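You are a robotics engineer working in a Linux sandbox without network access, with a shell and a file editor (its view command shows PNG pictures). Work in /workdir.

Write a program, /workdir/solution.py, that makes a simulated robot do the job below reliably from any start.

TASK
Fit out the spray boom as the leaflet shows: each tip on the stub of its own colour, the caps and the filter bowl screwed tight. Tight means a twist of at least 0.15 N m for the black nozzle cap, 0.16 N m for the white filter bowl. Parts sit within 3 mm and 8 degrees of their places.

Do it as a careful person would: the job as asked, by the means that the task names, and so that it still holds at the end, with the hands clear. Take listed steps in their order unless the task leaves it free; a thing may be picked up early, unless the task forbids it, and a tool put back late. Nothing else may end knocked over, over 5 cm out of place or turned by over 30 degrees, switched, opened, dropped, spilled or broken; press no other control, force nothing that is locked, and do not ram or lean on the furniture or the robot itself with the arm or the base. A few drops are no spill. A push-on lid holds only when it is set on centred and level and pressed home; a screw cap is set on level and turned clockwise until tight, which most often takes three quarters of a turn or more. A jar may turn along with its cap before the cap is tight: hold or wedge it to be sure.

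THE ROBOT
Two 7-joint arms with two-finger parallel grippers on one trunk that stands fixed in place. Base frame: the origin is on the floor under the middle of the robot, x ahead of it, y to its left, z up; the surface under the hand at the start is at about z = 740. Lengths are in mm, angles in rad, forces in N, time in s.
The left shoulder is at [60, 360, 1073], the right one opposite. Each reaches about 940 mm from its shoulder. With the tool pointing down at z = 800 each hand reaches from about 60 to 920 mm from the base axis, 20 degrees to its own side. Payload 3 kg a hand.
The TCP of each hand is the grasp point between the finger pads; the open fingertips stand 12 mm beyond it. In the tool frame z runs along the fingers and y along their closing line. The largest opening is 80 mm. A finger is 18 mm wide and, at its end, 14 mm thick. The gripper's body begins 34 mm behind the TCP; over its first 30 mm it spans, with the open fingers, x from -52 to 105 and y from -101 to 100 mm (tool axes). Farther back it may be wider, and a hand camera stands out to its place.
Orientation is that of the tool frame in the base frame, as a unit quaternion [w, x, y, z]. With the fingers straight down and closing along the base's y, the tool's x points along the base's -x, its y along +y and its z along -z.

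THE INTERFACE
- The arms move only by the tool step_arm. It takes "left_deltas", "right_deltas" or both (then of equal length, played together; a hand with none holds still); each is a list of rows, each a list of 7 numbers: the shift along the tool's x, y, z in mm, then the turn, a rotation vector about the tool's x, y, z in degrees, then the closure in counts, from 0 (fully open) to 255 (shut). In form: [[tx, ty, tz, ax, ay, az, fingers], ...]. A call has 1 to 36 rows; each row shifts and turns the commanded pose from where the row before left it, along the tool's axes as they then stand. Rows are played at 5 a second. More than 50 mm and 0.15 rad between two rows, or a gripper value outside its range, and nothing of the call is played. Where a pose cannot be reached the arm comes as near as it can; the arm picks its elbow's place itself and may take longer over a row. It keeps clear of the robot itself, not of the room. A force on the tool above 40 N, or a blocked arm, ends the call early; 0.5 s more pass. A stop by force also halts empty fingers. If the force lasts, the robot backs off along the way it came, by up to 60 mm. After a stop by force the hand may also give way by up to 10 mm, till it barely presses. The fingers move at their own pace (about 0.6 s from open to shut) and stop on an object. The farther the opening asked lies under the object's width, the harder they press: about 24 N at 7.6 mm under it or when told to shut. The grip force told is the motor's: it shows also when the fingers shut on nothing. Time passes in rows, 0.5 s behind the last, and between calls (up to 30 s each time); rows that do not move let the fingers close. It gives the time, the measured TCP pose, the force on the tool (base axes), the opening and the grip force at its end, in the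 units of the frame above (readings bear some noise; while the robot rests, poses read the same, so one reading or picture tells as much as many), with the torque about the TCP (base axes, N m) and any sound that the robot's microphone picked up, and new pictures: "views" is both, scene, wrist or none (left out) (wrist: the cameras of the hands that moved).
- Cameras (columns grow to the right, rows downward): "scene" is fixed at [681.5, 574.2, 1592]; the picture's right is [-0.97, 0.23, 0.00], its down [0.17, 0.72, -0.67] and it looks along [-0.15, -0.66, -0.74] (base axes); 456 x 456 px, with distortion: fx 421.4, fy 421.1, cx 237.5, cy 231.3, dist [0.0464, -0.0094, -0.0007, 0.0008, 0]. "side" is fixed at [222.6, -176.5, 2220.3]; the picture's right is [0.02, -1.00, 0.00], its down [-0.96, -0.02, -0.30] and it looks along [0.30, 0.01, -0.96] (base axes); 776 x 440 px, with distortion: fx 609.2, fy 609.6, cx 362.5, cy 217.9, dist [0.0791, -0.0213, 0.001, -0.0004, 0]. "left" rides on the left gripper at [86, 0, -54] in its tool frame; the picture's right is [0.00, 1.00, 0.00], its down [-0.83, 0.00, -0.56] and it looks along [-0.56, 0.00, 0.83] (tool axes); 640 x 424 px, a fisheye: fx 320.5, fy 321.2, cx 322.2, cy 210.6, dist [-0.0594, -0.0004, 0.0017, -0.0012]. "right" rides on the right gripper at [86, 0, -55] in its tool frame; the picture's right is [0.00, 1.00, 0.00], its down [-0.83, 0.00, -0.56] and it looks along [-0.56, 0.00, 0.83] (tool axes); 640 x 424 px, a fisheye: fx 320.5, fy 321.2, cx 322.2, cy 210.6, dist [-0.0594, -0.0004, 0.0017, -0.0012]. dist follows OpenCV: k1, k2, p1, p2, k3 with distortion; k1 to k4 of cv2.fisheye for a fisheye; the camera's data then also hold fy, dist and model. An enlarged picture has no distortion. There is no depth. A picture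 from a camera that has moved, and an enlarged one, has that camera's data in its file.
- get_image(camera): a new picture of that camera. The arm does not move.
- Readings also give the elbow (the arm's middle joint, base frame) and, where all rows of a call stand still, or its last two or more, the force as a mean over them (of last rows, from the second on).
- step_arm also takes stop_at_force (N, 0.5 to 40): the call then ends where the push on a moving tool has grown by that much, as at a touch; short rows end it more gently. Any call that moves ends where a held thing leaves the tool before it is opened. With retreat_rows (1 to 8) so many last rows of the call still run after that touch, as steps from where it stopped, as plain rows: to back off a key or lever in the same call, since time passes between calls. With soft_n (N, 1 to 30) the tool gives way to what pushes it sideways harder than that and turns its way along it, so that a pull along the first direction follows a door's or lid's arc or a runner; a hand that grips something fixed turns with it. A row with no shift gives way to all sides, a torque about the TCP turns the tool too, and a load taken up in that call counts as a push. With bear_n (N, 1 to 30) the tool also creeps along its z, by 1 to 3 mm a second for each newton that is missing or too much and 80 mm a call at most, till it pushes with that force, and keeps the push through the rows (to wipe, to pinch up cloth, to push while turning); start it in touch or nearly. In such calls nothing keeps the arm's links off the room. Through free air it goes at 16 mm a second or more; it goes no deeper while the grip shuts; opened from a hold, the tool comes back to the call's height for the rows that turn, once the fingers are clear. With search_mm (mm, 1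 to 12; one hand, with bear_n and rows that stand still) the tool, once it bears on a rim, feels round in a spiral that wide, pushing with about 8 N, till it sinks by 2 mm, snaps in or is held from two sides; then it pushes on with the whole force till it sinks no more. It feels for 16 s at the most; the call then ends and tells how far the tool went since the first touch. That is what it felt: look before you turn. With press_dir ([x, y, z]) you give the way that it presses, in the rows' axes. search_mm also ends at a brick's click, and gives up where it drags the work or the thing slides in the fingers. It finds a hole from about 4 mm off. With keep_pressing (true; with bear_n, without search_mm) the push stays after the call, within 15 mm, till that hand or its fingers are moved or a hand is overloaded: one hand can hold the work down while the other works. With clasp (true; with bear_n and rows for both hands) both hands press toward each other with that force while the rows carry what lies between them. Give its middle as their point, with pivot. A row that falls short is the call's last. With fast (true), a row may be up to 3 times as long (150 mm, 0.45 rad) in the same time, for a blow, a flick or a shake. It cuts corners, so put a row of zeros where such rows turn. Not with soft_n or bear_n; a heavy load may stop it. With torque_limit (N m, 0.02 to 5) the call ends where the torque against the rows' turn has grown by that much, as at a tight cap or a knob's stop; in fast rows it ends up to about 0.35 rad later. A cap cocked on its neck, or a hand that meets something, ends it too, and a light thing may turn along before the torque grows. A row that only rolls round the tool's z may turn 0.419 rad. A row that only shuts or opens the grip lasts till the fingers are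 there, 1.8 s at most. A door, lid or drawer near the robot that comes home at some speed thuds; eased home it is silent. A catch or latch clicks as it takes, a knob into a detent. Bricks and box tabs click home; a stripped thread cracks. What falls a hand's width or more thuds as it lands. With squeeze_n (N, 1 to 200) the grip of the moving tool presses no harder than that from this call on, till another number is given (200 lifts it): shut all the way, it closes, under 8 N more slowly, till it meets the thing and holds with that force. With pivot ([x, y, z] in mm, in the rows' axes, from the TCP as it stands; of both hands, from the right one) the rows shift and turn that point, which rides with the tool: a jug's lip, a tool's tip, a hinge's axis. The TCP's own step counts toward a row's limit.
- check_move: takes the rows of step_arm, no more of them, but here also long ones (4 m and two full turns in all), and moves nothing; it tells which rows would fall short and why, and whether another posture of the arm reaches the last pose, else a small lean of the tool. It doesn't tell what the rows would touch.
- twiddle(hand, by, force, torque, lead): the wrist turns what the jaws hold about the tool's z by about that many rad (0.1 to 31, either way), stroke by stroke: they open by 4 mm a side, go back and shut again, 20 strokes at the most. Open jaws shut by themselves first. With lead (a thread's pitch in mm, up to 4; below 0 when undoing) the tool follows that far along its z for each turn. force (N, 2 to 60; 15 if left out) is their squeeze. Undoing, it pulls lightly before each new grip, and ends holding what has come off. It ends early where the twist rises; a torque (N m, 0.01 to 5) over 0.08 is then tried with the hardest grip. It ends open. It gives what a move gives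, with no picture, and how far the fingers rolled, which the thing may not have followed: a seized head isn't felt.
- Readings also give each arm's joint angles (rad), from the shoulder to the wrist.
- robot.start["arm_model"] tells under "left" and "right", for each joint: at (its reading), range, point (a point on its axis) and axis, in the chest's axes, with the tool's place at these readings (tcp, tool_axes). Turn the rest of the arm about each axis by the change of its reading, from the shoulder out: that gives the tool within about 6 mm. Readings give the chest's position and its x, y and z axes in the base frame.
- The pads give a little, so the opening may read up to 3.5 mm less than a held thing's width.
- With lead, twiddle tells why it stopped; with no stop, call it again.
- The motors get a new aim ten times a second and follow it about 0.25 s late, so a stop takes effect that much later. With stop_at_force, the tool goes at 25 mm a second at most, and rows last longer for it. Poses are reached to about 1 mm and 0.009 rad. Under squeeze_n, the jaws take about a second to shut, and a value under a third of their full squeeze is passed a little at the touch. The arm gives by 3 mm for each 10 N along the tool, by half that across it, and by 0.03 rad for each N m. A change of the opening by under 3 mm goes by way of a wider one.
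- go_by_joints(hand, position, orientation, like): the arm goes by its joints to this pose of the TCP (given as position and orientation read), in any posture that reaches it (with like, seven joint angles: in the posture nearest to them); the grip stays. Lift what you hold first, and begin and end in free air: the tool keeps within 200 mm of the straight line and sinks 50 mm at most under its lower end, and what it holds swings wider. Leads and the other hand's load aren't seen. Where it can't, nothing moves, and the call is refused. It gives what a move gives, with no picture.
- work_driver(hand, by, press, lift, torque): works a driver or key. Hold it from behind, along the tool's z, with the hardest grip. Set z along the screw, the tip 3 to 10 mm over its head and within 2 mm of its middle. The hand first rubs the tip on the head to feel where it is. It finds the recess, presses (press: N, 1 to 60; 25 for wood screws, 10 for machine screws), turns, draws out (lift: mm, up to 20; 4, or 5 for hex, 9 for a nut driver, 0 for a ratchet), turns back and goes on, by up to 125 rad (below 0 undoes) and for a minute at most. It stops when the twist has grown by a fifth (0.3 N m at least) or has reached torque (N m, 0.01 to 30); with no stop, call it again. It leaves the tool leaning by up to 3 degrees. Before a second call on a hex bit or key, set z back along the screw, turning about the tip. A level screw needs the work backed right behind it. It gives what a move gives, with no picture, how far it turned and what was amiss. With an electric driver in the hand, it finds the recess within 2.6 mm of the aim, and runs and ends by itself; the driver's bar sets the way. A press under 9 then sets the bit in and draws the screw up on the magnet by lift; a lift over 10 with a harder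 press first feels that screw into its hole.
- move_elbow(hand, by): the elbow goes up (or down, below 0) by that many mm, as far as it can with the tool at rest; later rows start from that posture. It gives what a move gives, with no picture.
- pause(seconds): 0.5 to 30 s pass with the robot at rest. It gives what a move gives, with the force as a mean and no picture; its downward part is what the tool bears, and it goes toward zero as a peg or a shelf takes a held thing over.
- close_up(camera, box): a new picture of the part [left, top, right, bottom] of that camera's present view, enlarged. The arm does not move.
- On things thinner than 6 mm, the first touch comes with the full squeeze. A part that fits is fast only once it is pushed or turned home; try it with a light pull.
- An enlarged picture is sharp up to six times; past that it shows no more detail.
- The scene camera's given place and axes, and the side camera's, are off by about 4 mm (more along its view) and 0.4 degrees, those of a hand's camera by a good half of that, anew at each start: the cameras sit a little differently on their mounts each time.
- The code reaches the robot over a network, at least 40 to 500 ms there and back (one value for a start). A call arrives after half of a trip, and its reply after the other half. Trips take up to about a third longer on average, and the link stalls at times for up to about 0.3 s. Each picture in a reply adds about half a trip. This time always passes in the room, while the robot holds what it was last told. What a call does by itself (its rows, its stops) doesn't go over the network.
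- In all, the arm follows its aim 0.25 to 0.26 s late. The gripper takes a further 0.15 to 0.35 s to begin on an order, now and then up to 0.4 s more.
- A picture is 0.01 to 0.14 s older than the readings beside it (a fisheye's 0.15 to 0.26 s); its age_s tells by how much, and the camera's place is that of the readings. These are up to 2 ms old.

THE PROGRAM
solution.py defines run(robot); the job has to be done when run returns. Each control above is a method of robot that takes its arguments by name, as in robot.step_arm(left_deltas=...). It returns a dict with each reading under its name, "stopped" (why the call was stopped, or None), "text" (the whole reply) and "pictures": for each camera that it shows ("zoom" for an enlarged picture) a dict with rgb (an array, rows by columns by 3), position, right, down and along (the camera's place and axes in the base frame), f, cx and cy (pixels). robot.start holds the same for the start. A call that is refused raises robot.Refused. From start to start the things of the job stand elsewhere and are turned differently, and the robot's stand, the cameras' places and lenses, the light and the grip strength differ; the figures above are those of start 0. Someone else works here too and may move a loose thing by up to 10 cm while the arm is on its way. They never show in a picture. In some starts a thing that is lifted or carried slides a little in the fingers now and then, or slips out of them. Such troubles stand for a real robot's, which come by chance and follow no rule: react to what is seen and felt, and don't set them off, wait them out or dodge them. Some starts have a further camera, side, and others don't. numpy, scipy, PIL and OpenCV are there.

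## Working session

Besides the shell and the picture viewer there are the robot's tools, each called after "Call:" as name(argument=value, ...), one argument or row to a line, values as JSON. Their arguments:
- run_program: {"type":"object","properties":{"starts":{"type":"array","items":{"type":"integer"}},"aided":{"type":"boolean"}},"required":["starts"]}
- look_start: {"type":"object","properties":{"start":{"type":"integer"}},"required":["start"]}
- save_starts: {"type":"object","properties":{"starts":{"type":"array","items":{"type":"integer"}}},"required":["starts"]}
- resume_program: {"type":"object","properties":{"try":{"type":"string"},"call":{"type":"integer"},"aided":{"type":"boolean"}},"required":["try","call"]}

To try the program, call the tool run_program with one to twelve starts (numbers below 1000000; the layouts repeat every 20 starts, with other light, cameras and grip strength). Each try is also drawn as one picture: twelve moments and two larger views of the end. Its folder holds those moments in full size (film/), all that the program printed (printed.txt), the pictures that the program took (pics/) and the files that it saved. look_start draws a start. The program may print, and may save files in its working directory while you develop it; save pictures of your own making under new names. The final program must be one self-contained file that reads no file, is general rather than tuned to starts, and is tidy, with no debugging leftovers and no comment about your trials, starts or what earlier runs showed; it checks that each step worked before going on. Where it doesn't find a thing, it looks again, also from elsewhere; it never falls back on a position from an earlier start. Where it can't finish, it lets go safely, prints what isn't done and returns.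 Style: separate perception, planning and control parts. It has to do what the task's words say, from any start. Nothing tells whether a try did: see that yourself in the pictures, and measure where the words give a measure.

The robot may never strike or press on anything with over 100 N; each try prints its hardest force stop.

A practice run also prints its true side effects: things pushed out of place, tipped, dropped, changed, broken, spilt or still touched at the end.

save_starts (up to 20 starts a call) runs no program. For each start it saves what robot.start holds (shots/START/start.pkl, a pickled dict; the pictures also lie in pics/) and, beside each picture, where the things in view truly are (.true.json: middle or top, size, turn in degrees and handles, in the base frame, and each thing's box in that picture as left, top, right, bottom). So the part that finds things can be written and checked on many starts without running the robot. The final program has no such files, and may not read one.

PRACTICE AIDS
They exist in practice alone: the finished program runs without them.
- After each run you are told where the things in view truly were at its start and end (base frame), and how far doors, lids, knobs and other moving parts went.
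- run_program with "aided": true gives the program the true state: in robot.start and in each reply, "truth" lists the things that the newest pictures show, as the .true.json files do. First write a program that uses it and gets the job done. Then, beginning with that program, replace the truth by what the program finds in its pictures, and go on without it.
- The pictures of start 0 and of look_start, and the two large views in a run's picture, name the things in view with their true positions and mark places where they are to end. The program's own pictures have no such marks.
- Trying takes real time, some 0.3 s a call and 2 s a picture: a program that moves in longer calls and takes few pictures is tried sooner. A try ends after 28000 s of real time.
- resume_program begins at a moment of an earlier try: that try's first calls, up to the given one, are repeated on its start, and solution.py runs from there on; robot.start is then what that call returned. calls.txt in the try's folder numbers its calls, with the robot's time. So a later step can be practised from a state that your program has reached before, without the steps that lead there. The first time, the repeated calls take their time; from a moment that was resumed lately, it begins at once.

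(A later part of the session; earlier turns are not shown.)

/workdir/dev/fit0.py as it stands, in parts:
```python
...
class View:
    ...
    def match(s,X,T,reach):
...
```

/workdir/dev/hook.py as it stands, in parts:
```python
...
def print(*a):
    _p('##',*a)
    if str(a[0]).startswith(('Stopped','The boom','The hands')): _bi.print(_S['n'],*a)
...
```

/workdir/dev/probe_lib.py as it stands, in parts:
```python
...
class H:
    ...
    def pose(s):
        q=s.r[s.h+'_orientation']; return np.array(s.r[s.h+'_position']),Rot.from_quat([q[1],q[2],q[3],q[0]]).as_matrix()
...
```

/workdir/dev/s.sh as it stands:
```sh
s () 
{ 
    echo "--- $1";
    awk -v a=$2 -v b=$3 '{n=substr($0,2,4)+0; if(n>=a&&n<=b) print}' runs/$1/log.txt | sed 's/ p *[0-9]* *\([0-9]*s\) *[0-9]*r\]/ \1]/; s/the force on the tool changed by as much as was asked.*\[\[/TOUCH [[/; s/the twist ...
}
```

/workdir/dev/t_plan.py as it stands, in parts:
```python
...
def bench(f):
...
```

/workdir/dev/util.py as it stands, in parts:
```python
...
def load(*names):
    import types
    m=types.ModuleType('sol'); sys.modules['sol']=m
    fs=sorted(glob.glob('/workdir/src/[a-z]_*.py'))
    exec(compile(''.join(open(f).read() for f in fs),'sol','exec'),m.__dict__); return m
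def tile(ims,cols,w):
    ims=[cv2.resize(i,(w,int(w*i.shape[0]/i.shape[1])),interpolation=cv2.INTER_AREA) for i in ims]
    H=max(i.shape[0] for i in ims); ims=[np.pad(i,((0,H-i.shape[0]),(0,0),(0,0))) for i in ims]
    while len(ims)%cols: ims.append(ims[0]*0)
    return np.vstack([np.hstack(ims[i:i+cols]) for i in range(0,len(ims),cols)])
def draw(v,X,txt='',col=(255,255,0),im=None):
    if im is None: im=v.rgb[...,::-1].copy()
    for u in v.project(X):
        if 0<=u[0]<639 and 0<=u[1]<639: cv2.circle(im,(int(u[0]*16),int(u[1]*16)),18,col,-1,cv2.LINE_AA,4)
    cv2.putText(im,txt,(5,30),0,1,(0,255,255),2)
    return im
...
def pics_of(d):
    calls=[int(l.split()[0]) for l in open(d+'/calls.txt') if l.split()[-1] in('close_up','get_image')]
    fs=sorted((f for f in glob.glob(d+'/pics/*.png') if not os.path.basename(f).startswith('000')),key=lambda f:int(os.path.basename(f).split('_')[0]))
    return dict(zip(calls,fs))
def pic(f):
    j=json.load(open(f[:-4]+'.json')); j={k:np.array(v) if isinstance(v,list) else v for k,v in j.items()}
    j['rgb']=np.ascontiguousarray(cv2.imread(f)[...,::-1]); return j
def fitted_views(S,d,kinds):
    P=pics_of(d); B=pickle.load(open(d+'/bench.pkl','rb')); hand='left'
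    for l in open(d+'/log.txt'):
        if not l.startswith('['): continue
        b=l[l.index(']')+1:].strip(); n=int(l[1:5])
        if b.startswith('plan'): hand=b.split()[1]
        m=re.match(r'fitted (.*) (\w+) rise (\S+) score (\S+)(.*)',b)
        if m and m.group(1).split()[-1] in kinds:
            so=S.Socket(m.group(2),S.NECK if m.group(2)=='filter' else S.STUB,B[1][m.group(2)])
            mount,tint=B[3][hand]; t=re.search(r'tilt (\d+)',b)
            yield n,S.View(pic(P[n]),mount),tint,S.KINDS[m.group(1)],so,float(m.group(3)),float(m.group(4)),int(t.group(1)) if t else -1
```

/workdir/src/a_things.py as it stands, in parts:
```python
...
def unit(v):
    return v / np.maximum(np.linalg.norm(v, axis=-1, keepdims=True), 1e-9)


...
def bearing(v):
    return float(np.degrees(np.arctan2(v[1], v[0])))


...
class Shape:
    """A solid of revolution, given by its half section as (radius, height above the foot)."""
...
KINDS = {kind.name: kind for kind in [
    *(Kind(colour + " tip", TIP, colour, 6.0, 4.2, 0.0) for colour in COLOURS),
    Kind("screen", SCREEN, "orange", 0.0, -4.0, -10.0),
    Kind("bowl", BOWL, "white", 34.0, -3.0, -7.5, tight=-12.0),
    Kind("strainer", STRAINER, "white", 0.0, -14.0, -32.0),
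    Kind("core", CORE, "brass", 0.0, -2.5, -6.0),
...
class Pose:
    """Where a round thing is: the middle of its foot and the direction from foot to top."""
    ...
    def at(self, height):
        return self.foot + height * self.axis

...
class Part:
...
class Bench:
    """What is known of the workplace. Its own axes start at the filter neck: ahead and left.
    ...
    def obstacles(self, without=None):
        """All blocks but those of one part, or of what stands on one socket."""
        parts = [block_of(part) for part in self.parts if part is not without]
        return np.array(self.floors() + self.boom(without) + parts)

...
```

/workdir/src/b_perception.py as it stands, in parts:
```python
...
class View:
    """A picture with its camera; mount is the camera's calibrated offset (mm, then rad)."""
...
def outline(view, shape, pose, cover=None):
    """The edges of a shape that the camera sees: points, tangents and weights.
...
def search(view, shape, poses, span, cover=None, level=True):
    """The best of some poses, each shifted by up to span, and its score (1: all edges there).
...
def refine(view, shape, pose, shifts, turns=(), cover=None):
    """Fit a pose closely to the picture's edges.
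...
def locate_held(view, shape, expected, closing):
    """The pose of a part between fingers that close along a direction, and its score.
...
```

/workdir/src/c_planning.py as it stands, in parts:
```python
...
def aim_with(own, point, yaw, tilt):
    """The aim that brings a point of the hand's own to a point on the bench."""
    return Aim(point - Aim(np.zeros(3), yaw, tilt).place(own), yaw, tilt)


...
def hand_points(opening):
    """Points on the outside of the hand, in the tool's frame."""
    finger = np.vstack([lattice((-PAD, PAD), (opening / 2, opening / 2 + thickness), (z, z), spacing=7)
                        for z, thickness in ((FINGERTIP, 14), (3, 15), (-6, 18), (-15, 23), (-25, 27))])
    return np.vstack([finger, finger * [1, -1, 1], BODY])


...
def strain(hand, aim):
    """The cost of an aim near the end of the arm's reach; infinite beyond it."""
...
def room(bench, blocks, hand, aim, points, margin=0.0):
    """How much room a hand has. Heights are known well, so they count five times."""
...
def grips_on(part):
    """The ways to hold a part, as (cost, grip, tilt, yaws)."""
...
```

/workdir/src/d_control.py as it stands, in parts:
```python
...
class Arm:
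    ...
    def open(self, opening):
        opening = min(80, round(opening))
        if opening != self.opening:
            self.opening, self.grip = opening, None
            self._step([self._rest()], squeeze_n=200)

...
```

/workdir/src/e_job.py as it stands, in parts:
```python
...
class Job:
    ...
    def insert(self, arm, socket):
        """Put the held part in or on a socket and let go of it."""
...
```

```bash
cd /workdir && . dev/s.sh; s 023_start4 470 600; grep twiddle runs/023_start4/moves.txt | cut -c1-500
```

```text
--- 023_start4
[ 474 859s]    stop step_arm stopped in row 11 (right hand): TOUCH [[-0.3, 0.3, 0.1], [0.5, -0.3, 0.7]]
[ 474 859s]   let go at [599.7   18.43 813.94] lean 0.2 F [ 0.5 -0.3  0.7] op 31.9
[ 479 864s]   fitted cap yellow rise -5.3 score 1.00 
[ 490 935s]   twist right 12 (12.008, False) [599.5  18.2 854.8] yaw 35 tilt 0
[ 495 982s]    stop twiddle TORQUE [[0.0, 0.7, 0.3], [1.2, 0.5, 0.1]]
[ 496 984s]   twist right 12 (6.807, True) [599.5  18.2 852.3] yaw 35 tilt 0
[ 499 986s]   fitted cap yellow rise -9.8 score 1.00 
[ 499 986s] ## Fitted: cap on the yellow socket
[ 503 992s] sight True right cap [ 769.74 -426.38  751.  ] lean 0 dir 0 score 0.74 ERR [0.74 0.62 0.  ] tilt 0 known 9
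[ 504 992s]   plan right direct pick [ 769.7 -426.4  759.9] yaw 0 tilt 0 op 45 place [ 600.1 -224.8  829. ] yaw 0 tilt 0
[ 510 1006s]   picked op 32.0 grip [-0.04  0.   20.  ] pitch -0.0 elbow [ 356.2 -380.5 1207.9]
[ 512 1009s]   held score 0.65 shift [-0.08  0.12 -0.11] turn 0.0 ERR [0.26 0.03 0.29] tilt 0
[ 515 1015s]    stop step_arm stopped in row 12 (right hand): TOUCH [[-0.4, 0.7, -0.1], [0.7, -0.2, 0.9]]
[ 515 1015s]   let go at [ 600.16 -225.    810.49] lean 0.0 F [ 0.7 -0.2  0.9] op 31.6
[ 520 1020s]   fitted cap blue rise -5.5 score 1.00 ERR [0.08 0.16 0.59] tilt 0
[ 526 1084s]   twist right 12 (12.008, False) [ 600.  -224.8  855. ] yaw 14 tilt 0
[ 532 1163s]   twist right 12 (11.956, False) [ 600.1 -224.9  852.5] yaw 14 tilt 0
[ 537 1184s]    stop twiddle TORQUE [[-0.6, 1.4, 0.5], [-0.3, 0.1, 0.2]]
[ 538 1186s]   twist right 12 (0.192, True) [ 600.  -224.8  850.8] yaw 14 tilt 0
[ 541 1188s]   fitted cap blue rise -10.3 score 1.00 ERR [ 0.08  0.16 -0.14] tilt 0
[ 541 1188s] ## Fitted: cap on the blue socket
[ 545 1192s] sight True right cap [ 684.59 -223.73  751.  ] lean 0 dir 0 score 0.69 ERR [0.59 0.27 0.  ] tilt 0 known 8
[ 546 1192s]   plan right direct pick [ 684.6 -223.7  759.9] yaw -30 tilt 0 op 45 place [ 599.9 -138.1  828.9] yaw 0 tilt 0
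[ 553 1208s]   picked op 32.1 grip [ 0.14  0.   20.5 ] pitch -0.1 elbow [ 316.8 -278.8 1257.2]
[ 555 1212s]   held score 0.72 shift [ 0.12 -0.07  0.19] turn 0.0 ERR [ 0.27 -0.31  0.09] tilt 0
[ 557 1217s]    stop step_arm stopped in row 12 (right hand): TOUCH [[-1.1, -0.2, 0.2], [0.7, -0.7, -0.6]]
[ 557 1217s]   let go at [ 600.23 -137.96  810.79] lean 0.3 F [ 0.7 -0.7 -0.6] op 32.1
[ 562 1222s]   fitted cap red rise -5.4 score 1.00 ERR [-0.07 -0.07  0.6 ] tilt 0
[ 568 1286s]   twist right 12 (12.008, False) [ 600.  -137.9  854.8] yaw 22 tilt 0
[ 574 1354s]   twist right 12 (12.008, False) [ 600.  -138.1  852.1] yaw 22 tilt 0
[ 579 1390s]    stop twiddle TORQUE [[0.7, -0.7, -0.6], [0.0, 0.2, -0.4]]
[ 580 1392s]   twist right 12 (1.588, True) [ 599.7 -138.2  850.8] yaw 22 tilt 0
[ 583 1394s]   fitted cap red rise -10.0 score 1.00 ERR [-0.07 -0.07 -0.05] tilt 0
[ 583 1394s] ## Fitted: cap on the red socket
[ 587 1398s] sight True right screen [805.71 -66.51 762.  ] lean 0 dir 0 score 0.77 ERR [0.71 0.49 0.  ] tilt 0 known 2
[ 588 1398s]   plan right direct pick [804.9 -66.7 783.2] yaw 15 tilt -14 op 36 place [599.2 -60.1 834.2] yaw 15 tilt -14
[ 599 1417s]   picked op 20.8 grip [10.16  0.   41.79] pitch 14.4 elbow [ 348.  -225.3 1161.3]
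442 twiddle right 0 [599.9, 104.6, 826.7] [0.466, 0.834, 0.304, 1.499, -0.3, 0.852, -0.391] [306.1, -209.4, 1227.8] 48.1 [0.0, -0.02, 0.01] fingers rolled: 12.008 | strokes: 6
449 twiddle right 0 [599.8, 105.0, 825.9] [0.534, 0.829, 0.22, 1.489, -0.216, 0.857, -0.014] [296.9, -198.6, 1226.1] 47.8 [-0.01, -0.01, -0.01] fingers rolled: 6.65 | strokes: 5 | stopped: the twist at the wrist rose to the torque asked for
489 twiddle right 0 [600.2, 18.2, 826.6] [0.401, 0.674, 0.229, 1.775, -0.222, 0.71, -0.421] [290.1, -242.6, 1272.4] 48.6 [0.02, -0.02, -0.04] fingers rolled: 12.008 | strokes: 6
495 twiddle right 0 [600.3, 18.1, 825.2] [0.463, 0.67, 0.162, 1.773, -0.154, 0.709, -0.028] [291.1, -230.4, 1271.4] 48.2 [-0.02, 0.01, 0.01] fingers rolled: 6.807 | strokes: 5 | stopped: the twist at the wrist rose to the torque asked for
525 twiddle right 0 [600.3, -224.8, 826.8] [0.255, 0.431, -0.009, 2.187, 0.0, 0.532, -0.56] [260.3, -307.8, 1327.2] 49.0 [0.02, 0.02, -0.04] fingers rolled: 12.008 | strokes: 6
531 twiddle right 0 [599.6, -225.2, 827.7] [0.079, 0.431, 0.157, 2.194, -0.131, 0.524, -1.3] [262.4, -330.6, 1328.2] 49.2 [0.04, -0.01, -0.01] fingers rolled: 11.956 | strokes: 8
537 twiddle right 0 [600.1, -225.0, 825.3] [0.335, 0.433, -0.086, 2.194, 0.072, 0.513, 0.162] [258.7, -297.0, 1323.5] 48.7 [-0.02, 0.0, 0.01] fingers rolled: 0.192 | strokes: 2 | stopped: the twist at the wrist rose to the torque asked for
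567 twiddle right 0 [600.1, -137.9, 827.0] [0.187, 0.494, 0.197, 2.094, -0.164, 0.56, -0.447] [276.8, -301.4, 1311.9] 48.6 [0.02, 0.0, 0.02] fingers rolled: 12.008 | strokes: 6
573 twiddle right 0 [599.7, -135.7, 827.2] [0.949, 0.571, -0.55, 2.066, 0.506, 0.635, 1.592] [227.9, -196.9, 1301.8] 49.7 [0.01, 0.0, 0.02] fingers rolled: 12.008 | strokes: 7
579 twiddle right 0 [599.7, -138.2, 825.5] [0.585, 0.496, -0.188, 2.094, 0.168, 0.56, 0.063] [257.0, -250.7, 1312.7] 48.8 [0.0, -0.03, 0.0] fingers rolled: 1.588 | strokes: 4 | stopped: the twist at the wrist rose to the torque asked for
633 twiddle right 0 [599.7, -60.6, 834.5] [0.339, 0.552, 0.169, 1.958, -0.126, 0.642, -0.487] [276.7, -270.1, 1298.1] 64.3 [-0.02, 0.04, 0.04] fingers rolled: 12.008 | strokes: 6
639 twiddle right 0 [599.1, -60.7, 833.3] [0.351, 0.548, 0.157, 1.97, -0.136, 0.62, -0.129] [275.9, -267.6, 1299.8] 64.2 [-0.02, 0.02, -0.01] fingers rolled: 6.807 | strokes: 5 | stopped: the twist at the wrist rose to the torque asked for
```

```bash
cd /workdir && python3 - <<'E'
import sys; sys.path.insert(0,'dev')
from util import *
P=pics_of('runs/023_start8')
ks=[k for k in P if 456<k<480]; print(ks)
ks2=[k for k in P if k<70]; print(ks2)
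ims=[cv2.imread(P[k]) for k in ks[:3]+ks2[6:9]]
cv2.imwrite('/tmp/a.png',tile(ims,3,520))
E
```

```text
[459, 460, 467, 468, 476, 477]
[3, 4, 5, 6, 7, 8, 13, 16, 19, 23, 26, 29, 32, 35, 38, 42, 46, 49, 52, 55, 58, 61, 64, 67]
```

View /tmp/a.png

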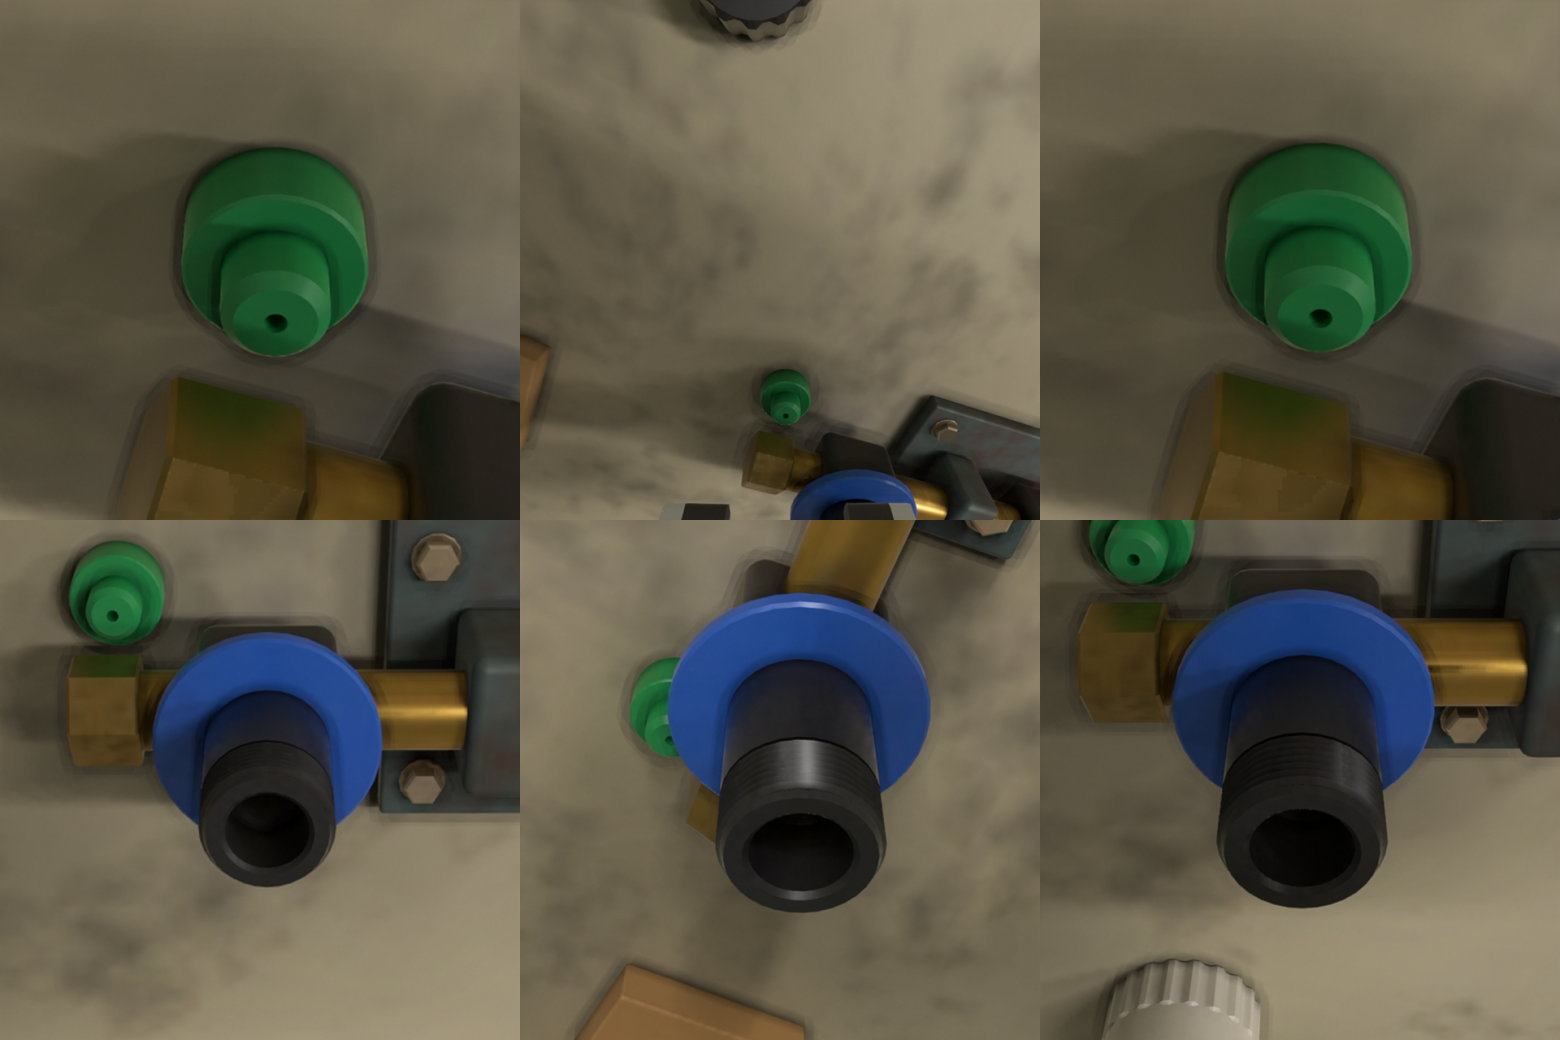

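```bash
cd /workdir && cat dev/t_plan.py | head -30; cat > /tmp/t8.py <<'E'
import sys; sys.path.insert(0,'/workdir/dev')
from util import *
S=load()
B,M,P,_=pickle.load(open('runs/023_start8/bench.pkl','rb'))
b=S.Bench({k:v for k,v in M.items() if k!='filter'}); b.sockets['filter'].mouth=M['filter']; b.__dict__.update(B)
b.parts=[S.Part(S.KINDS[n],S.Pose(f,a),s) for n,f,a,s in P if n in('green tip','cap','bowl','screen')]
for p in b.parts: print(p.kind.name,p.middle)
part=[p for p in b.parts if p.kind.name=='green tip'][0]
for c in S.COLOURS: b.sockets[c].fitted={S.KINDS['core'],S.KINDS['blue tip']}
blocks=b.obstacles(part)
res=[]
S.TILTS=(0,-4,-8,-11,-14,-19,-24,-29,-33,5,10,15,20,30,38,44,49,53)
for cost,grip,tilt,_ in S.grips_on(part):
    for yaw in range(-180,180,5):
        aim=S.aim_with(grip.pose.foot,part.pose.foot,yaw,tilt)
        for sl in (2,4):
            g=S.room(b,blocks,'right',aim,S.hand_points(round(grip.width+sl)))
            res.append((g,yaw,tilt,sl,grip.width,grip.pose.foot.round(1),S.strain('right',aim)))
res.sort(key=lambda r:-r[0])
for r in res[:12]: print(r)
print('drag')
res=[]
top=part.pose.at(17.3)
for tilt in (0,-8,-14,-19,-24,10,20):
  for yaw in range(-180,181,10):
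    for x in(-6.5,0,6.5):
      for y in(-11,0,11):
        aim=S.aim_with(np.array([x,y,S.FINGERTIP]),top,yaw,tilt)
        res.append((S.room(b,blocks,'right',aim,S.hand_points(0)),yaw,tilt,x,y,S.strain('right',aim)))
res.sort(key=lambda r:-r[0])
for r in res[:25]: print(r)
E
python3 /tmp/t8.py
python3 - <<'E'
import sys; sys.path.insert(0,'/workdir/dev')
from util import *
P=pics_of('runs/023_start3')
ims=[cv2.imread(P[k]) for k in (299,348,391,393,401,408)]
cv2.imwrite('/tmp/a.png',tile(ims,3,520))
E
```

```text
from util import *
S=load()
fs=sorted(glob.glob('../runs/01[01]_start*/D.pkl'),key=lambda f:int(re.findall(r'start(\d+)',f)[0]))
if len(sys.argv)>1: fs=[f for f in fs if re.findall(r'start(\d+)',f)[0] in sys.argv[1:]]
A=lambda a:f"{a.position.round().astype(int)} y{a.yaw:.0f} t{a.tilt:.0f}"
def bench(f):
    n=int(re.findall(r'start(\d+)',f)[0]); c=f'cache{n}.pkl'
    if not os.path.exists(c):
        V=[]
        for h,z in pickle.load(open(f,'rb')): z=dict(z); z['rgb']=z['rgb'][:590]; V.append((h,S.View(z)))
        tint={h:S.table_tint([v for hh,v in V if hh==h][2]) for h in('left','right')}
        P=[(v,S.colour_masks(v,tint[h])) for h,v in V]
        st=S.find_stubs(P); b=S.Bench(st); b.wall=S.find_wall(P,b); S.map_bench(P,b)
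        parts=S.merge_parts([p for v,m in P for p in S.find_parts(v,m,b)])
        pickle.dump((st,{k:v for k,v in b.__dict__.items() if k!='sockets'},[(p.kind.name,p.pose.foot,p.pose.axis,p.score) for p in parts]),open(c,'wb'))
    st,d,parts=pickle.load(open(c,'rb')); b=S.Bench(st); b.__dict__.update(d)
    b.parts=[S.Part(S.KINDS[k],S.Pose(f,a),s) for name in S.KINDS for k,f,a,s in [p for p in parts if p[0]==name][:4 if name in('cap','core','strainer') else 1]]
    return n,b
if __name__=='__main__':
  for f in fs:
    n,b=bench(f); t0=time.time(); out=[]; hand='left'; yaw=0
    for step in S.STEPS:
        tasks=[(S.KINDS[k],b.sockets[s]) for k,s in step]; rounds=0
        while tasks:
            rounds+=1
            if rounds>12: print('   LOOP'); break
            hands={h:(yaw if h==hand else 0,0. if h==hand else 1.) for h in S.SHOULDERS}
            part,so=S.plan_pairing(b,tasks,hands); pl=next(S.plan_transfers(b,part,so,hands),None)
            if pl is None: print('   NO PLAN',part.kind.name,part.middle,part.pose.lean); tasks.remove((part.kind,so)); continue
            hand=pl.hand; yaw=pl.place.yaw
green tip [ 583.1  -455.47  748.65]
screen [447.9 -87.  762. ]
bowl [ 732.22 -459.05  765.  ]
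cap [ 767.4  -543.03  751.  ]
cap [ 730.31 -656.46  751.  ]
cap [ 721.93 -272.35  751.  ]
cap [ 470.06 -503.6   751.  ]
(1.172484482406752, -155, 5, 2, np.float64(11.2), array([ 4.7, -0. , 24.1]), inf)
(1.0375472354911022, -155, 5, 4, np.float64(11.2), array([ 4.7, -0. , 24.1]), inf)
(0.9925967100578017, -160, 5, 4, np.float64(19.0), array([ 5.5, -0. , 15.7]), inf)
(0.9925967100578017, -160, 5, 2, np.float64(11.2), array([ 4.7, -0. , 24.1]), inf)
(0.9925967100578017, -160, 5, 4, np.float64(11.2), array([ 4.7, -0. , 24.1]), inf)
(0.8473073434626333, -155, 10, 2, np.float64(11.2), array([ 2.8, -0. , 25.1]), inf)
(0.8229094899979366, -155, 5, 4, np.float64(19.0), array([ 5.5, -0. , 15.7]), inf)
(0.8148534612846454, -160, 10, 2, np.float64(11.2), array([ 2.8, -0. , 25.1]), inf)
(0.8023803129420628, -160, 10, 4, np.float64(19.0), array([ 4.2, -0. , 16.8]), inf)
(0.7334180641252546, -160, 5, 2, np.float64(19.0), array([ 5.5, -0. , 15.7]), inf)
(0.7245184845603383, -160, 10, 4, np.float64(11.2), array([ 2.8, -0. , 25.1]), inf)
(0.5879967115331901, -150, 5, 4, np.float64(11.2), array([ 4.7, -0. , 24.1]), inf)
drag
(4.867264627888957, 0, -24, -6.5, 11, 0.0)
(4.801896721355037, -180, 20, 6.5, -11, inf)
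(4.801896721355037, 180, 20, 6.5, -11, inf)
(4.787331834616591, 0, -19, -6.5, 11, 0.0)
(4.381106133282536, -10, -24, -6.5, 11, 0.0)
(3.721447166513426, 10, -24, -6.5, 11, 0.0)
(3.6630287680161424, -170, 20, 6.5, -11, inf)
(3.650044436451152, 10, -19, -6.5, 11, 0.0)
(3.617524537142703, -150, 20, 6.5, 11, inf)
(3.594958786156933, 10, -14, -6.5, 11, 0.0)
(3.562799608567292, -170, 10, 6.5, -11, inf)
(3.5198360605112473, -150, 10, 6.5, 11, inf)
(3.4239122365014296, -140, 20, 6.5, 11, inf)
(3.4116279703954984, 60, -24, -6.5, -11, 0.0)
(3.3855956172778754, 50, -24, -6.5, -11, 0.0)
(3.343567856838458, -130, 20, 6.5, 11, inf)
(3.2149858410057206, -140, 10, 6.5, 11, inf)
(3.062916026557259, -120, 20, 6.5, 11, inf)
(2.5511980424004754, -160, 20, 6.5, 0, inf)
(2.534414807113823, 10, -8, -6.5, 11, 0.0)
(2.445204387155215, -160, 10, 6.5, 0, inf)
(2.3900202008935345, 0, -14, -6.5, 11, 0.0)
(2.353885197593467, 70, -24, -6.5, -11, 0.0)
(2.325724676517517, -160, 20, 6.5, 11, inf)
(2.261672076488578, -130, 10, 6.5, 11, inf)
```

View /tmp/a.png

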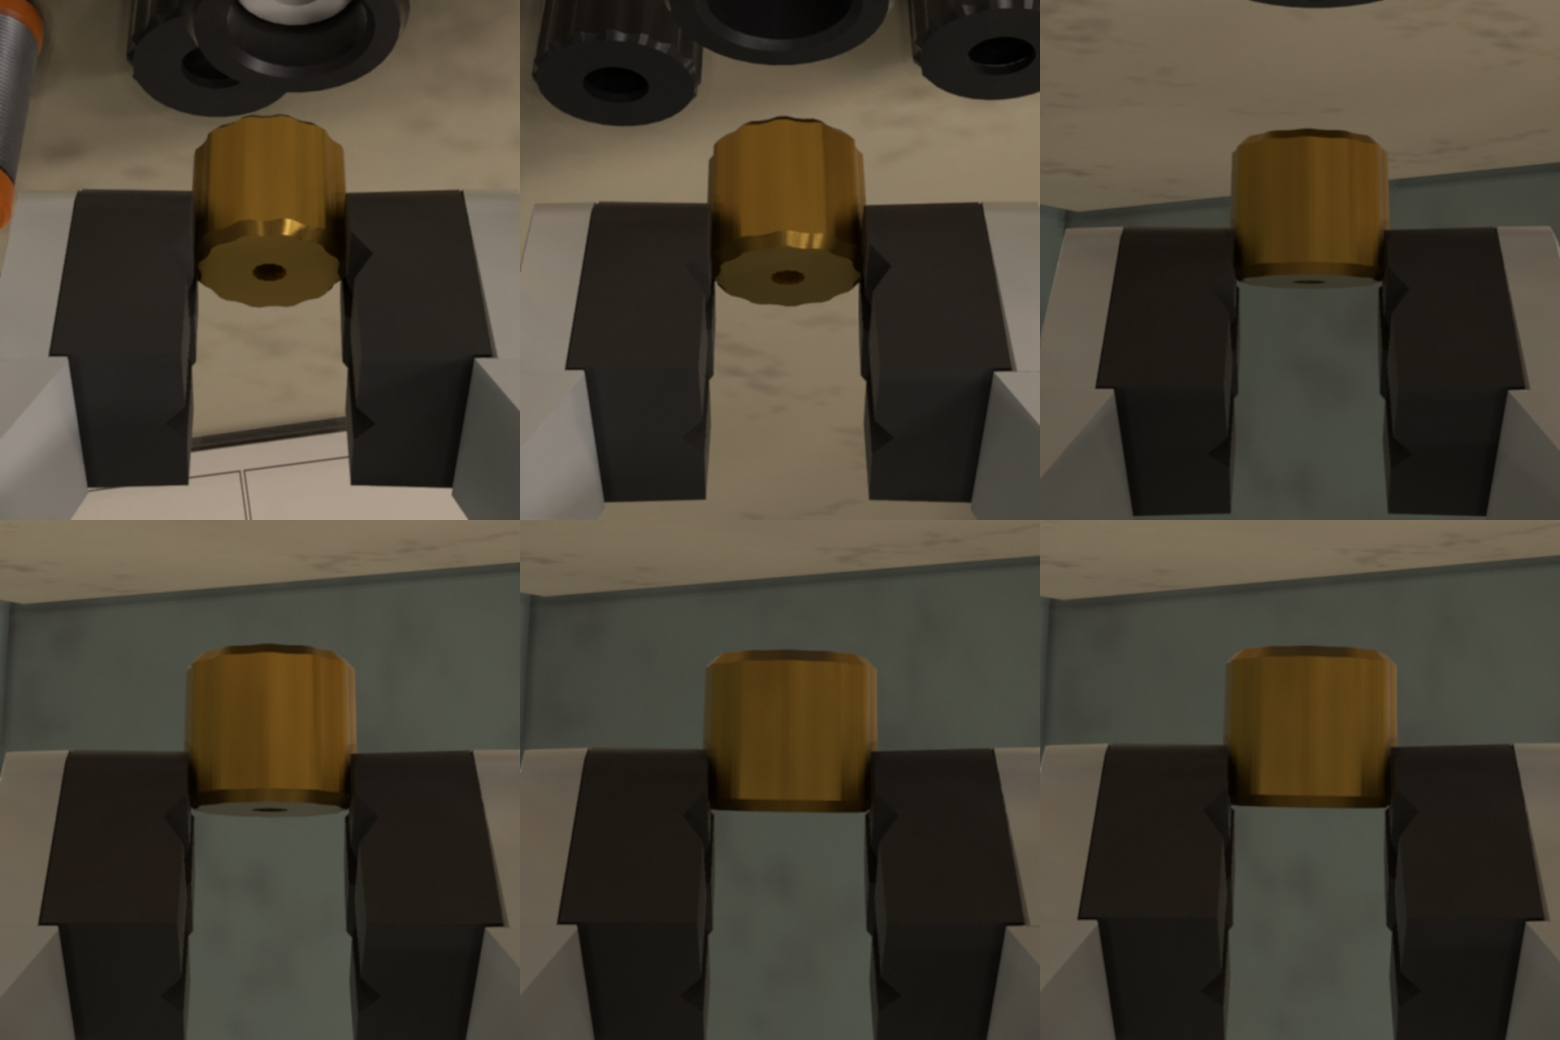

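```bash
cd /workdir && cat dev/t_held.py; for n in 301 302 309 310 316 317 326 327 349 350 359 360; do grep "^$n " runs/023_start3/moves.txt | cut -c1-60,130-330; done; . dev/s.sh;  s 023_start17 270 385 | grep -v -e sight -e Fitted -e picked
```

```text
from util import *
from scipy.spatial.transform import Rotation as Rot
S=load()
cal={'left':np.array([0.87,2.63,1.07,-.004,-.0033,-.0027]),'right':np.array([1.9,-.8,1.8,-.0045,-.006,.003])}
K={'strainer':'strainer','core':'core','tip':'yellow tip','cap':'cap','screen':'screen','bowl':'bowl'}
ims=[]
zt={'012':dict(strainer=33.4,core=19.4,tip=15.7,screen=46.4),'014':dict(strainer=29.1,core=16.9,tip=17.2,screen=42.4,cap=20.4),'015':dict(bowl=45)}
Y=S.Socket('y',S.STUB,np.array([649.8,-31.4,816])); N=S.Socket('n',S.NECK,np.array([649.8,-109.5,802]))
for run in ('012','014','015','016'):
    for tag,h,P,z,r in pickle.load(open(f'../runs/{run}_start0/D.pkl','rb')):
        k=tag.split('_')[0]; v=S.View(z,cal[h]); t=time.time()
        if tag.endswith('_over') and k in K:
            kind=S.KINDS[K[k]]; p=np.array(r[h+'_position']); q=r[h+'_orientation']; R=Rot.from_quat([*q[1:],q[0]]).as_matrix()
            e=S.Pose(p-[0,0,zt[run][k]]); a,sc=S.locate_held(v,kind.shape,e,R[:,1])
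            print(run,tag,'%.2f'%sc,a.foot-e.foot,a.axis,'%.2fs'%(time.time()-t)); ims.append(draw(v,S.outline(v,kind.shape,a)[0],tag))
        if 'done' in tag:
            out=[]
            for name in (['screen','bowl'] if k in('screen','bowldone') or (k=='done' and P[1]<-80) else ['strainer','core','yellow tip','cap']):
                kind=S.KINDS[name]; so=N if name in('screen','bowl') else Y
                a,sc=S.locate_fitted(v,kind,so); out.append((sc,name,a,so))
            print(run,tag,[(n,round(sc,2),round(a.foot[2]-so.mouth[2],1)) for sc,n,a,so in out],'%.2fs'%(time.time()-t))
            sc,n,a,so=max(out,key=lambda o:o[0]); ims.append(draw(v,S.outline(v,S.KINDS[n].shape,a,(so.shape,so.mouth))[0],tag))
for tag,h,P,z,r in pickle.load(open(f'../runs/007_start0/D.pkl','rb')):
    if tag in('yellow','neck'):
        v=S.View(z,cal[h]); so=Y if tag=='yellow' else N
        print('empty',tag,[(n,round(sc,2),round(a.foot[2]-so.mouth[2],1)) for n in (['strainer','core','yellow tip','cap'] if so is Y else ['screen','bowl']) for a,sc in [S.locate_fitted(v,S.KINDS[n],so)]])
cv2.imwrite('m.png',tile(ims,8,230))
301 step_arm left 2 [699.5, 17.8, 839.2] [0.52, 0.768, -0.031, -0.05] 
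302 step_arm left 5 [700.5, 17.7, 835.1] [0.52, 0.777, -0.0303, 0.01] stopped in row 4 (left hand): the force on the tool changed by as much as was asked; the commanded pose now lies on the row's line, as far along as the tool got
309 step_arm left 2 [699.2, 17.6, 838.6] [0.52, 0.766, -0.021, 0.0] 
310 step_arm left 5 [699.4, 17.8, 834.4] [0.517, 0.777, -0.00.05, -0.03] stopped in row 5 (left hand): the force on the tool changed by as much as was asked; the commanded pose now lies on the row's line, as far along as the tool got
316 step_arm left 2 [700.3, 18.0, 839.4] [0.518, 0.768, -0.02, 0.02] 
317 step_arm left 5 [700.3, 17.7, 834.8] [0.518, 0.777, -0.00.02, -0.02] stopped in row 4 (left hand): the force on the tool changed by as much as was asked; the commanded pose now lies on the row's line, as far along as the tool got
326 step_arm left 2 [698.4, 17.6, 839.4] [0.513, 0.764, -0.00.03, -0.03] 
327 step_arm left 5 [699.0, 18.6, 831.5] [0.511, 0.778, -0.00.03, 0.01] 
349 step_arm left 3 [699.3, -137.3, 838.6] [0.653, 1.019, 0.-0.01, 0.01] 
350 step_arm left 4 [700.1, -137.5, 835.1] [0.653, 1.028, 0.-0.02, 0.01] stopped in row 4 (left hand): the force on the tool changed by as much as was asked; the commanded pose now lies on the row's line, as far along as the tool got
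359 step_arm left 2 [698.8, -137.2, 839.6] [0.648, 1.016, 0..01, -0.03] 
360 step_arm left 5 [699.3, -136.9, 832.3] [0.646, 1.03, 0.0.03, 0.01] 
--- 023_start17
[ 275 422s]   held score 0.71 shift [-0.02 -0.01 -0.03] turn 0.0 ERR [-0.    0.1  -0.13] tilt 1
[ 282 431s]    stop step_arm stopped in row 4 (left hand): TOUCH [[-0.5, -0.7, 0.1], [0.1, 0.2, 0.3]]
[ 282 431s] ## The core catches on the green socket
[ 285 434s]   held score 0.71 shift [0.17 0.07 0.19] turn 0.0 ERR [ 0.37 -0.23 -0.14] tilt 1
[ 287 438s]   let go at [600.14 105.46 811.46] lean 0.1 F [-0.1 -0.2 -0.6] op 13.2
[ 292 443s]   fitted core green rise -6.6 score 1.00 ERR [ 0.35 -0.7  -0.65] tilt 1
[ 297 448s]   plan left direct pick [483.3 244.  778.4] yaw -15 tilt 0 op 27 place [600.1  18.3 829.6] yaw -15 tilt 0
[ 310 473s]   held score 0.69 shift [ 0.03  0.27 -0.06] turn 0.0 ERR [ 0.78 -0.12  0.24] tilt 0
[ 317 482s]   let go at [600.02  18.21 810.74] lean 0.3 F [ 0.4 -0.6 -0.5] op 12.9
[ 322 487s]   fitted core yellow rise -5.3 score 1.00 ERR [0.07 0.26 0.73] tilt 2
[ 328 492s]   plan left direct pick [478.1 198.5 778.4] yaw -15 tilt 0 op 27 place [ 599.9 -137.7  829.8] yaw -15 tilt 0
[ 341 517s]   held score 0.67 shift [-0.13 -0.06 -0.14] turn 0.0 ERR [ 0.74 -0.44  0.26] tilt 0
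[ 344 522s]    stop step_arm stopped in row 5 (left hand): TOUCH [[0.7, -0.4, -1.1], [-0.1, 0.4, 1.0]]
[ 344 522s] ## The core catches on the red socket
[ 347 525s]   held score 0.65 shift [ 0.01  0.08 -0.01] turn 0.0 ERR [ 0.38  0.34 -0.06] tilt 0
[ 352 532s]   let go at [ 600.07 -137.82  812.55] lean 0.5 F [ 2.4 -1.1  0.7] op 13.0
[ 357 536s]   fitted core red rise -5.8 score 1.00 ERR [-0.13 -0.67  0.39] tilt 2
[ 363 546s]   plan right direct pick [472.5 153.  778.4] yaw 15 tilt 0 op 27 place [ 599.9 -224.7  829.7] yaw 15 tilt 0
[ 372 566s]   held score 0.67 shift [-0.22  0.05 -0.25] turn 0.0 ERR [ 0.23  0.46 -0.05] tilt 0
[ 376 572s]    stop step_arm stopped in row 5 (right hand): TOUCH [[-0.2, 0.5, -1.3], [-0.3, -0.6, 0.0]]
[ 376 572s] ## The core catches on the blue socket
[ 379 575s]   held score 0.70 shift [0.08 0.25 0.18] turn 0.0 ERR [-0.17 -0.09 -0.17] tilt 0
```

```bash
cd /workdir && cat > dev/t_held2.py <<'E'
import sys; sys.path.insert(0,'/workdir/dev')
from util import *
from scipy.spatial.transform import Rotation as Rot
S=load()
def held_views(d,kinds):
    P=pics_of(d); B=pickle.load(open(d+'/bench.pkl','rb')); pos={}
    for l in open(d+'/moves.txt'):
        pos[int(l.split()[0])]=np.array(eval(l[l.index('['):l.index(']')+1]))
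    first=False
    for l in open(d+'/log.txt'):
        if not l.startswith('['): continue
        b=l[l.index(']')+1:].strip(); n=int(l[1:5])
        if b.startswith('sight'): kind=re.match(r'sight \w+ \w+ (.*?) \[',b).group(1)
        if b.startswith('plan'): hand=b.split()[1]; tilt=float(re.search(r'tilt (-?\d+)',b).group(1))
        if b.startswith('picked'):
            foot=np.array(re.search(r'grip \[(.*?)\]',b).group(1).split(),float); pitch=float(re.search(r'pitch (\S+)',b).group(1)); first=True
        if b.startswith('held') and first and kind.split()[-1] in kinds:
            first=False
            z=pic(P[n]); v=S.View(z,B[3][hand][0]); p=pos[max(k for k in pos if k<n)]
            yaw=S.bearing(z['right'])-90
            R=np.c_[z['right'],z['down'],z['along']]@S.CAMERA_AXES
            a=np.radians(pitch); axis=np.array([-np.sin(a),0,-np.cos(a)])
            yield n,v,S.KINDS[kind],S.Pose(p+R@foot,S.unit(R@axis)),R,pitch,b
if __name__=='__main__':
    old=S.CORE
    new=S.Shape(section=[(1.4,0),(5.7,0),(6.6,1),(6.6,11),(5.7,12),(1.4,12)],
        rims=[(1.4,12,3),(5.7,12,0.7),(6.6,11,0.7),(6.6,1,0.5),(5.7,0,0.5),(1.4,0,2)],walls=[(6.8,1.2,10.8,1)],holds=[6.0])
    ims=[]
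    for d in sorted(glob.glob('runs/023_*')):
        for n,v,k,e,R,pitch,b in held_views(d,['core']):
            out=[]
            for sh in (old,new):
                _,s0=S.search(v,sh,[e],9,level=False)
                p,sc=S.locate_held(v,sh,e,R[:,1]); sight=S.unit(e.at(6)-v.eye)
                f=S.refine(v,sh,p,[np.cross(sight,R[:,1]),R[:,1],20*sight])
                out.append('%.2f %.2f'%(s0,sc)+' %s depth %.1f'%((p.at(6)-e.at(6))@R,(f.at(6)-e.at(6))@sight))
            print(d[-8:],n,pitch,*out,sep=' | ')
            if abs(pitch)>10: ims.append(draw(v,S.outline(v,new,p)[0],str(n)))
    cv2.imwrite('/tmp/a.png',tile(ims[:8],4,400))
E
python3 dev/t_held2.py
```

```text
_start13 | 243 | -0.1 | 0.69 0.69 [0.06 0.17 0.09] depth -0.6 | 0.72 0.72 [0.08 0.17 0.12] depth -2.2
_start13 | 266 | -0.0 | 0.67 0.67 [0.01 0.16 0.02] depth 0.3 | 0.69 0.69 [0.03 0.17 0.04] depth -1.4
_start13 | 289 | 13.9 | 0.72 0.72 [-0.25 -0.03 -0.32] depth 1.7 | 0.73 0.73 [-0.23 -0.03 -0.29] depth -1.1
_start13 | 322 | 33.3 | 0.60 0.60 [-0.1   0.08 -0.13] depth 0.5 | 0.60 0.60 [-0.09  0.03 -0.11] depth -0.5
_start15 | 245 | 0.1 | 0.72 0.72 [0.01 0.04 0.01] depth 0.7 | 0.71 0.71 [0.04 0.04 0.05] depth -2.4
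_start15 | 272 | 0.1 | 0.71 0.71 [-0.13 -0.05 -0.17] depth 1.3 | 0.71 0.71 [-0.11 -0.03 -0.14] depth -2.0
_start15 | 300 | -0.0 | 0.71 0.71 [0.09 0.02 0.12] depth 0.7 | 0.73 0.73 [0.12 0.03 0.15] depth -2.4
_start15 | 326 | 0.1 | 0.72 0.72 [-0.09  0.03 -0.11] depth -1.3 | 0.74 0.74 [-0.05  0.03 -0.06] depth -3.1
_start17 | 275 | -0.0 | 0.71 0.71 [ 0.03 -0.01  0.03] depth -0.1 | 0.71 0.71 [ 0.05 -0.    0.06] depth -2.1
_start17 | 310 | 0.1 | 0.70 0.70 [0.05 0.26 0.07] depth -0.3 | 0.72 0.72 [0.08 0.27 0.11] depth -2.6
_start17 | 341 | 0.2 | 0.67 0.67 [ 0.11 -0.09  0.15] depth -0.4 | 0.68 0.68 [ 0.14 -0.08  0.18] depth -2.6
_start17 | 372 | -0.0 | 0.67 0.67 [0.2  0.11 0.26] depth 0.2 | 0.72 0.72 [0.24 0.11 0.3 ] depth -2.3
3_start2 | 254 | -0.0 | 0.73 0.73 [-0.17 -0.39 -0.2 ] depth -0.1 | 0.74 0.74 [-0.14 -0.39 -0.17] depth -2.4
3_start2 | 274 | -0.1 | 0.70 0.70 [ 0.02 -0.15  0.03] depth -0.4 | 0.70 0.70 [ 0.06 -0.15  0.08] depth -2.4
3_start2 | 300 | -0.0 | 0.67 0.67 [-0.05 -0.38 -0.05] depth -0.7 | 0.67 0.67 [-0.01 -0.38 -0.  ] depth -2.9
3_start2 | 330 | 24.1 | 0.72 0.72 [-0.14 -0.04 -0.17] depth 0.0 | 0.72 0.72 [-0.12 -0.05 -0.14] depth -1.7
3_start3 | 272 | -0.0 | 0.70 0.70 [-0.03 -1.   -0.02] depth 0.1 | 0.71 0.71 [ 0.   -1.02  0.02] depth -2.5
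3_start3 | 299 | 8.0 | 0.68 0.68 [ 0.07 -0.48  0.08] depth -0.3 | 0.72 0.72 [ 0.09 -0.49  0.11] depth -2.2
3_start3 | 348 | 13.9 | 0.71 0.71 [-0.38 -0.5  -0.44] depth 1.0 | 0.73 0.73 [-0.35 -0.49 -0.4 ] depth -1.9
3_start3 | 391 | 33.0 | 0.51 0.64 [-4.65 -0.33  4.14] depth 5.1 | 0.50 0.50 [-0.21 -0.13 -0.24] depth -1.0
3_start3 | 481 | 0.1 | 0.69 0.69 [ 0.07 -0.52  0.08] depth 0.3 | 0.72 0.72 [ 0.11 -0.53  0.13] depth -2.9
3_start4 | 229 | 0.2 | 0.68 0.68 [0.02 0.41 0.05] depth -0.3 | 0.72 0.72 [0.06 0.4  0.1 ] depth -2.4
3_start4 | 249 | 0.1 | 0.69 0.69 [ 0.05 -0.06  0.07] depth -0.9 | 0.72 0.72 [ 0.08 -0.05  0.1 ] depth -2.5
3_start4 | 276 | -0.4 | 0.70 0.70 [-0.28  0.47 -0.34] depth 0.5 | 0.71 0.71 [-0.26  0.48 -0.3 ] depth -1.5
3_start4 | 307 | 7.8 | 0.68 0.68 [-0.01  0.23  0.  ] depth 0.9 | 0.69 0.69 [0.03 0.22 0.05] depth -2.4
3_start5 | 220 | -0.1 | 0.73 0.73 [-0.09  0.14 -0.12] depth 0.4 | 0.75 0.75 [-0.06  0.14 -0.08] depth -2.3
3_start5 | 245 | -0.3 | 0.75 0.75 [-0.12  0.09 -0.16] depth -0.0 | 0.73 0.73 [-0.1   0.1  -0.13] depth -1.8
3_start5 | 268 | -0.2 | 0.72 0.72 [ 0.08 -0.09  0.12] depth -0.9 | 0.72 0.72 [ 0.12 -0.07  0.16] depth -2.8
3_start5 | 291 | 23.7 | 0.70 0.70 [ 0.1  -0.04  0.12] depth -0.4 | 0.71 0.71 [ 0.12 -0.02  0.14] depth -1.7
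3_start8 | 276 | -0.1 | 0.71 0.71 [-0.2   0.17 -0.28] depth -0.0 | 0.73 0.73 [-0.17  0.17 -0.23] depth -2.2
3_start8 | 302 | -0.0 | 0.73 0.73 [-0.14  0.02 -0.19] depth -0.1 | 0.70 0.70 [-0.11  0.01 -0.15] depth -2.7
3_start8 | 341 | 0.2 | 0.72 0.72 [-0.24  0.19 -0.34] depth 0.2 | 0.72 0.72 [-0.21  0.2  -0.28] depth -2.4
3_start8 | 367 | -0.0 | 0.69 0.69 [-0.25  0.15 -0.31] depth -0.2 | 0.72 0.72 [-0.23  0.16 -0.28] depth -1.8
```

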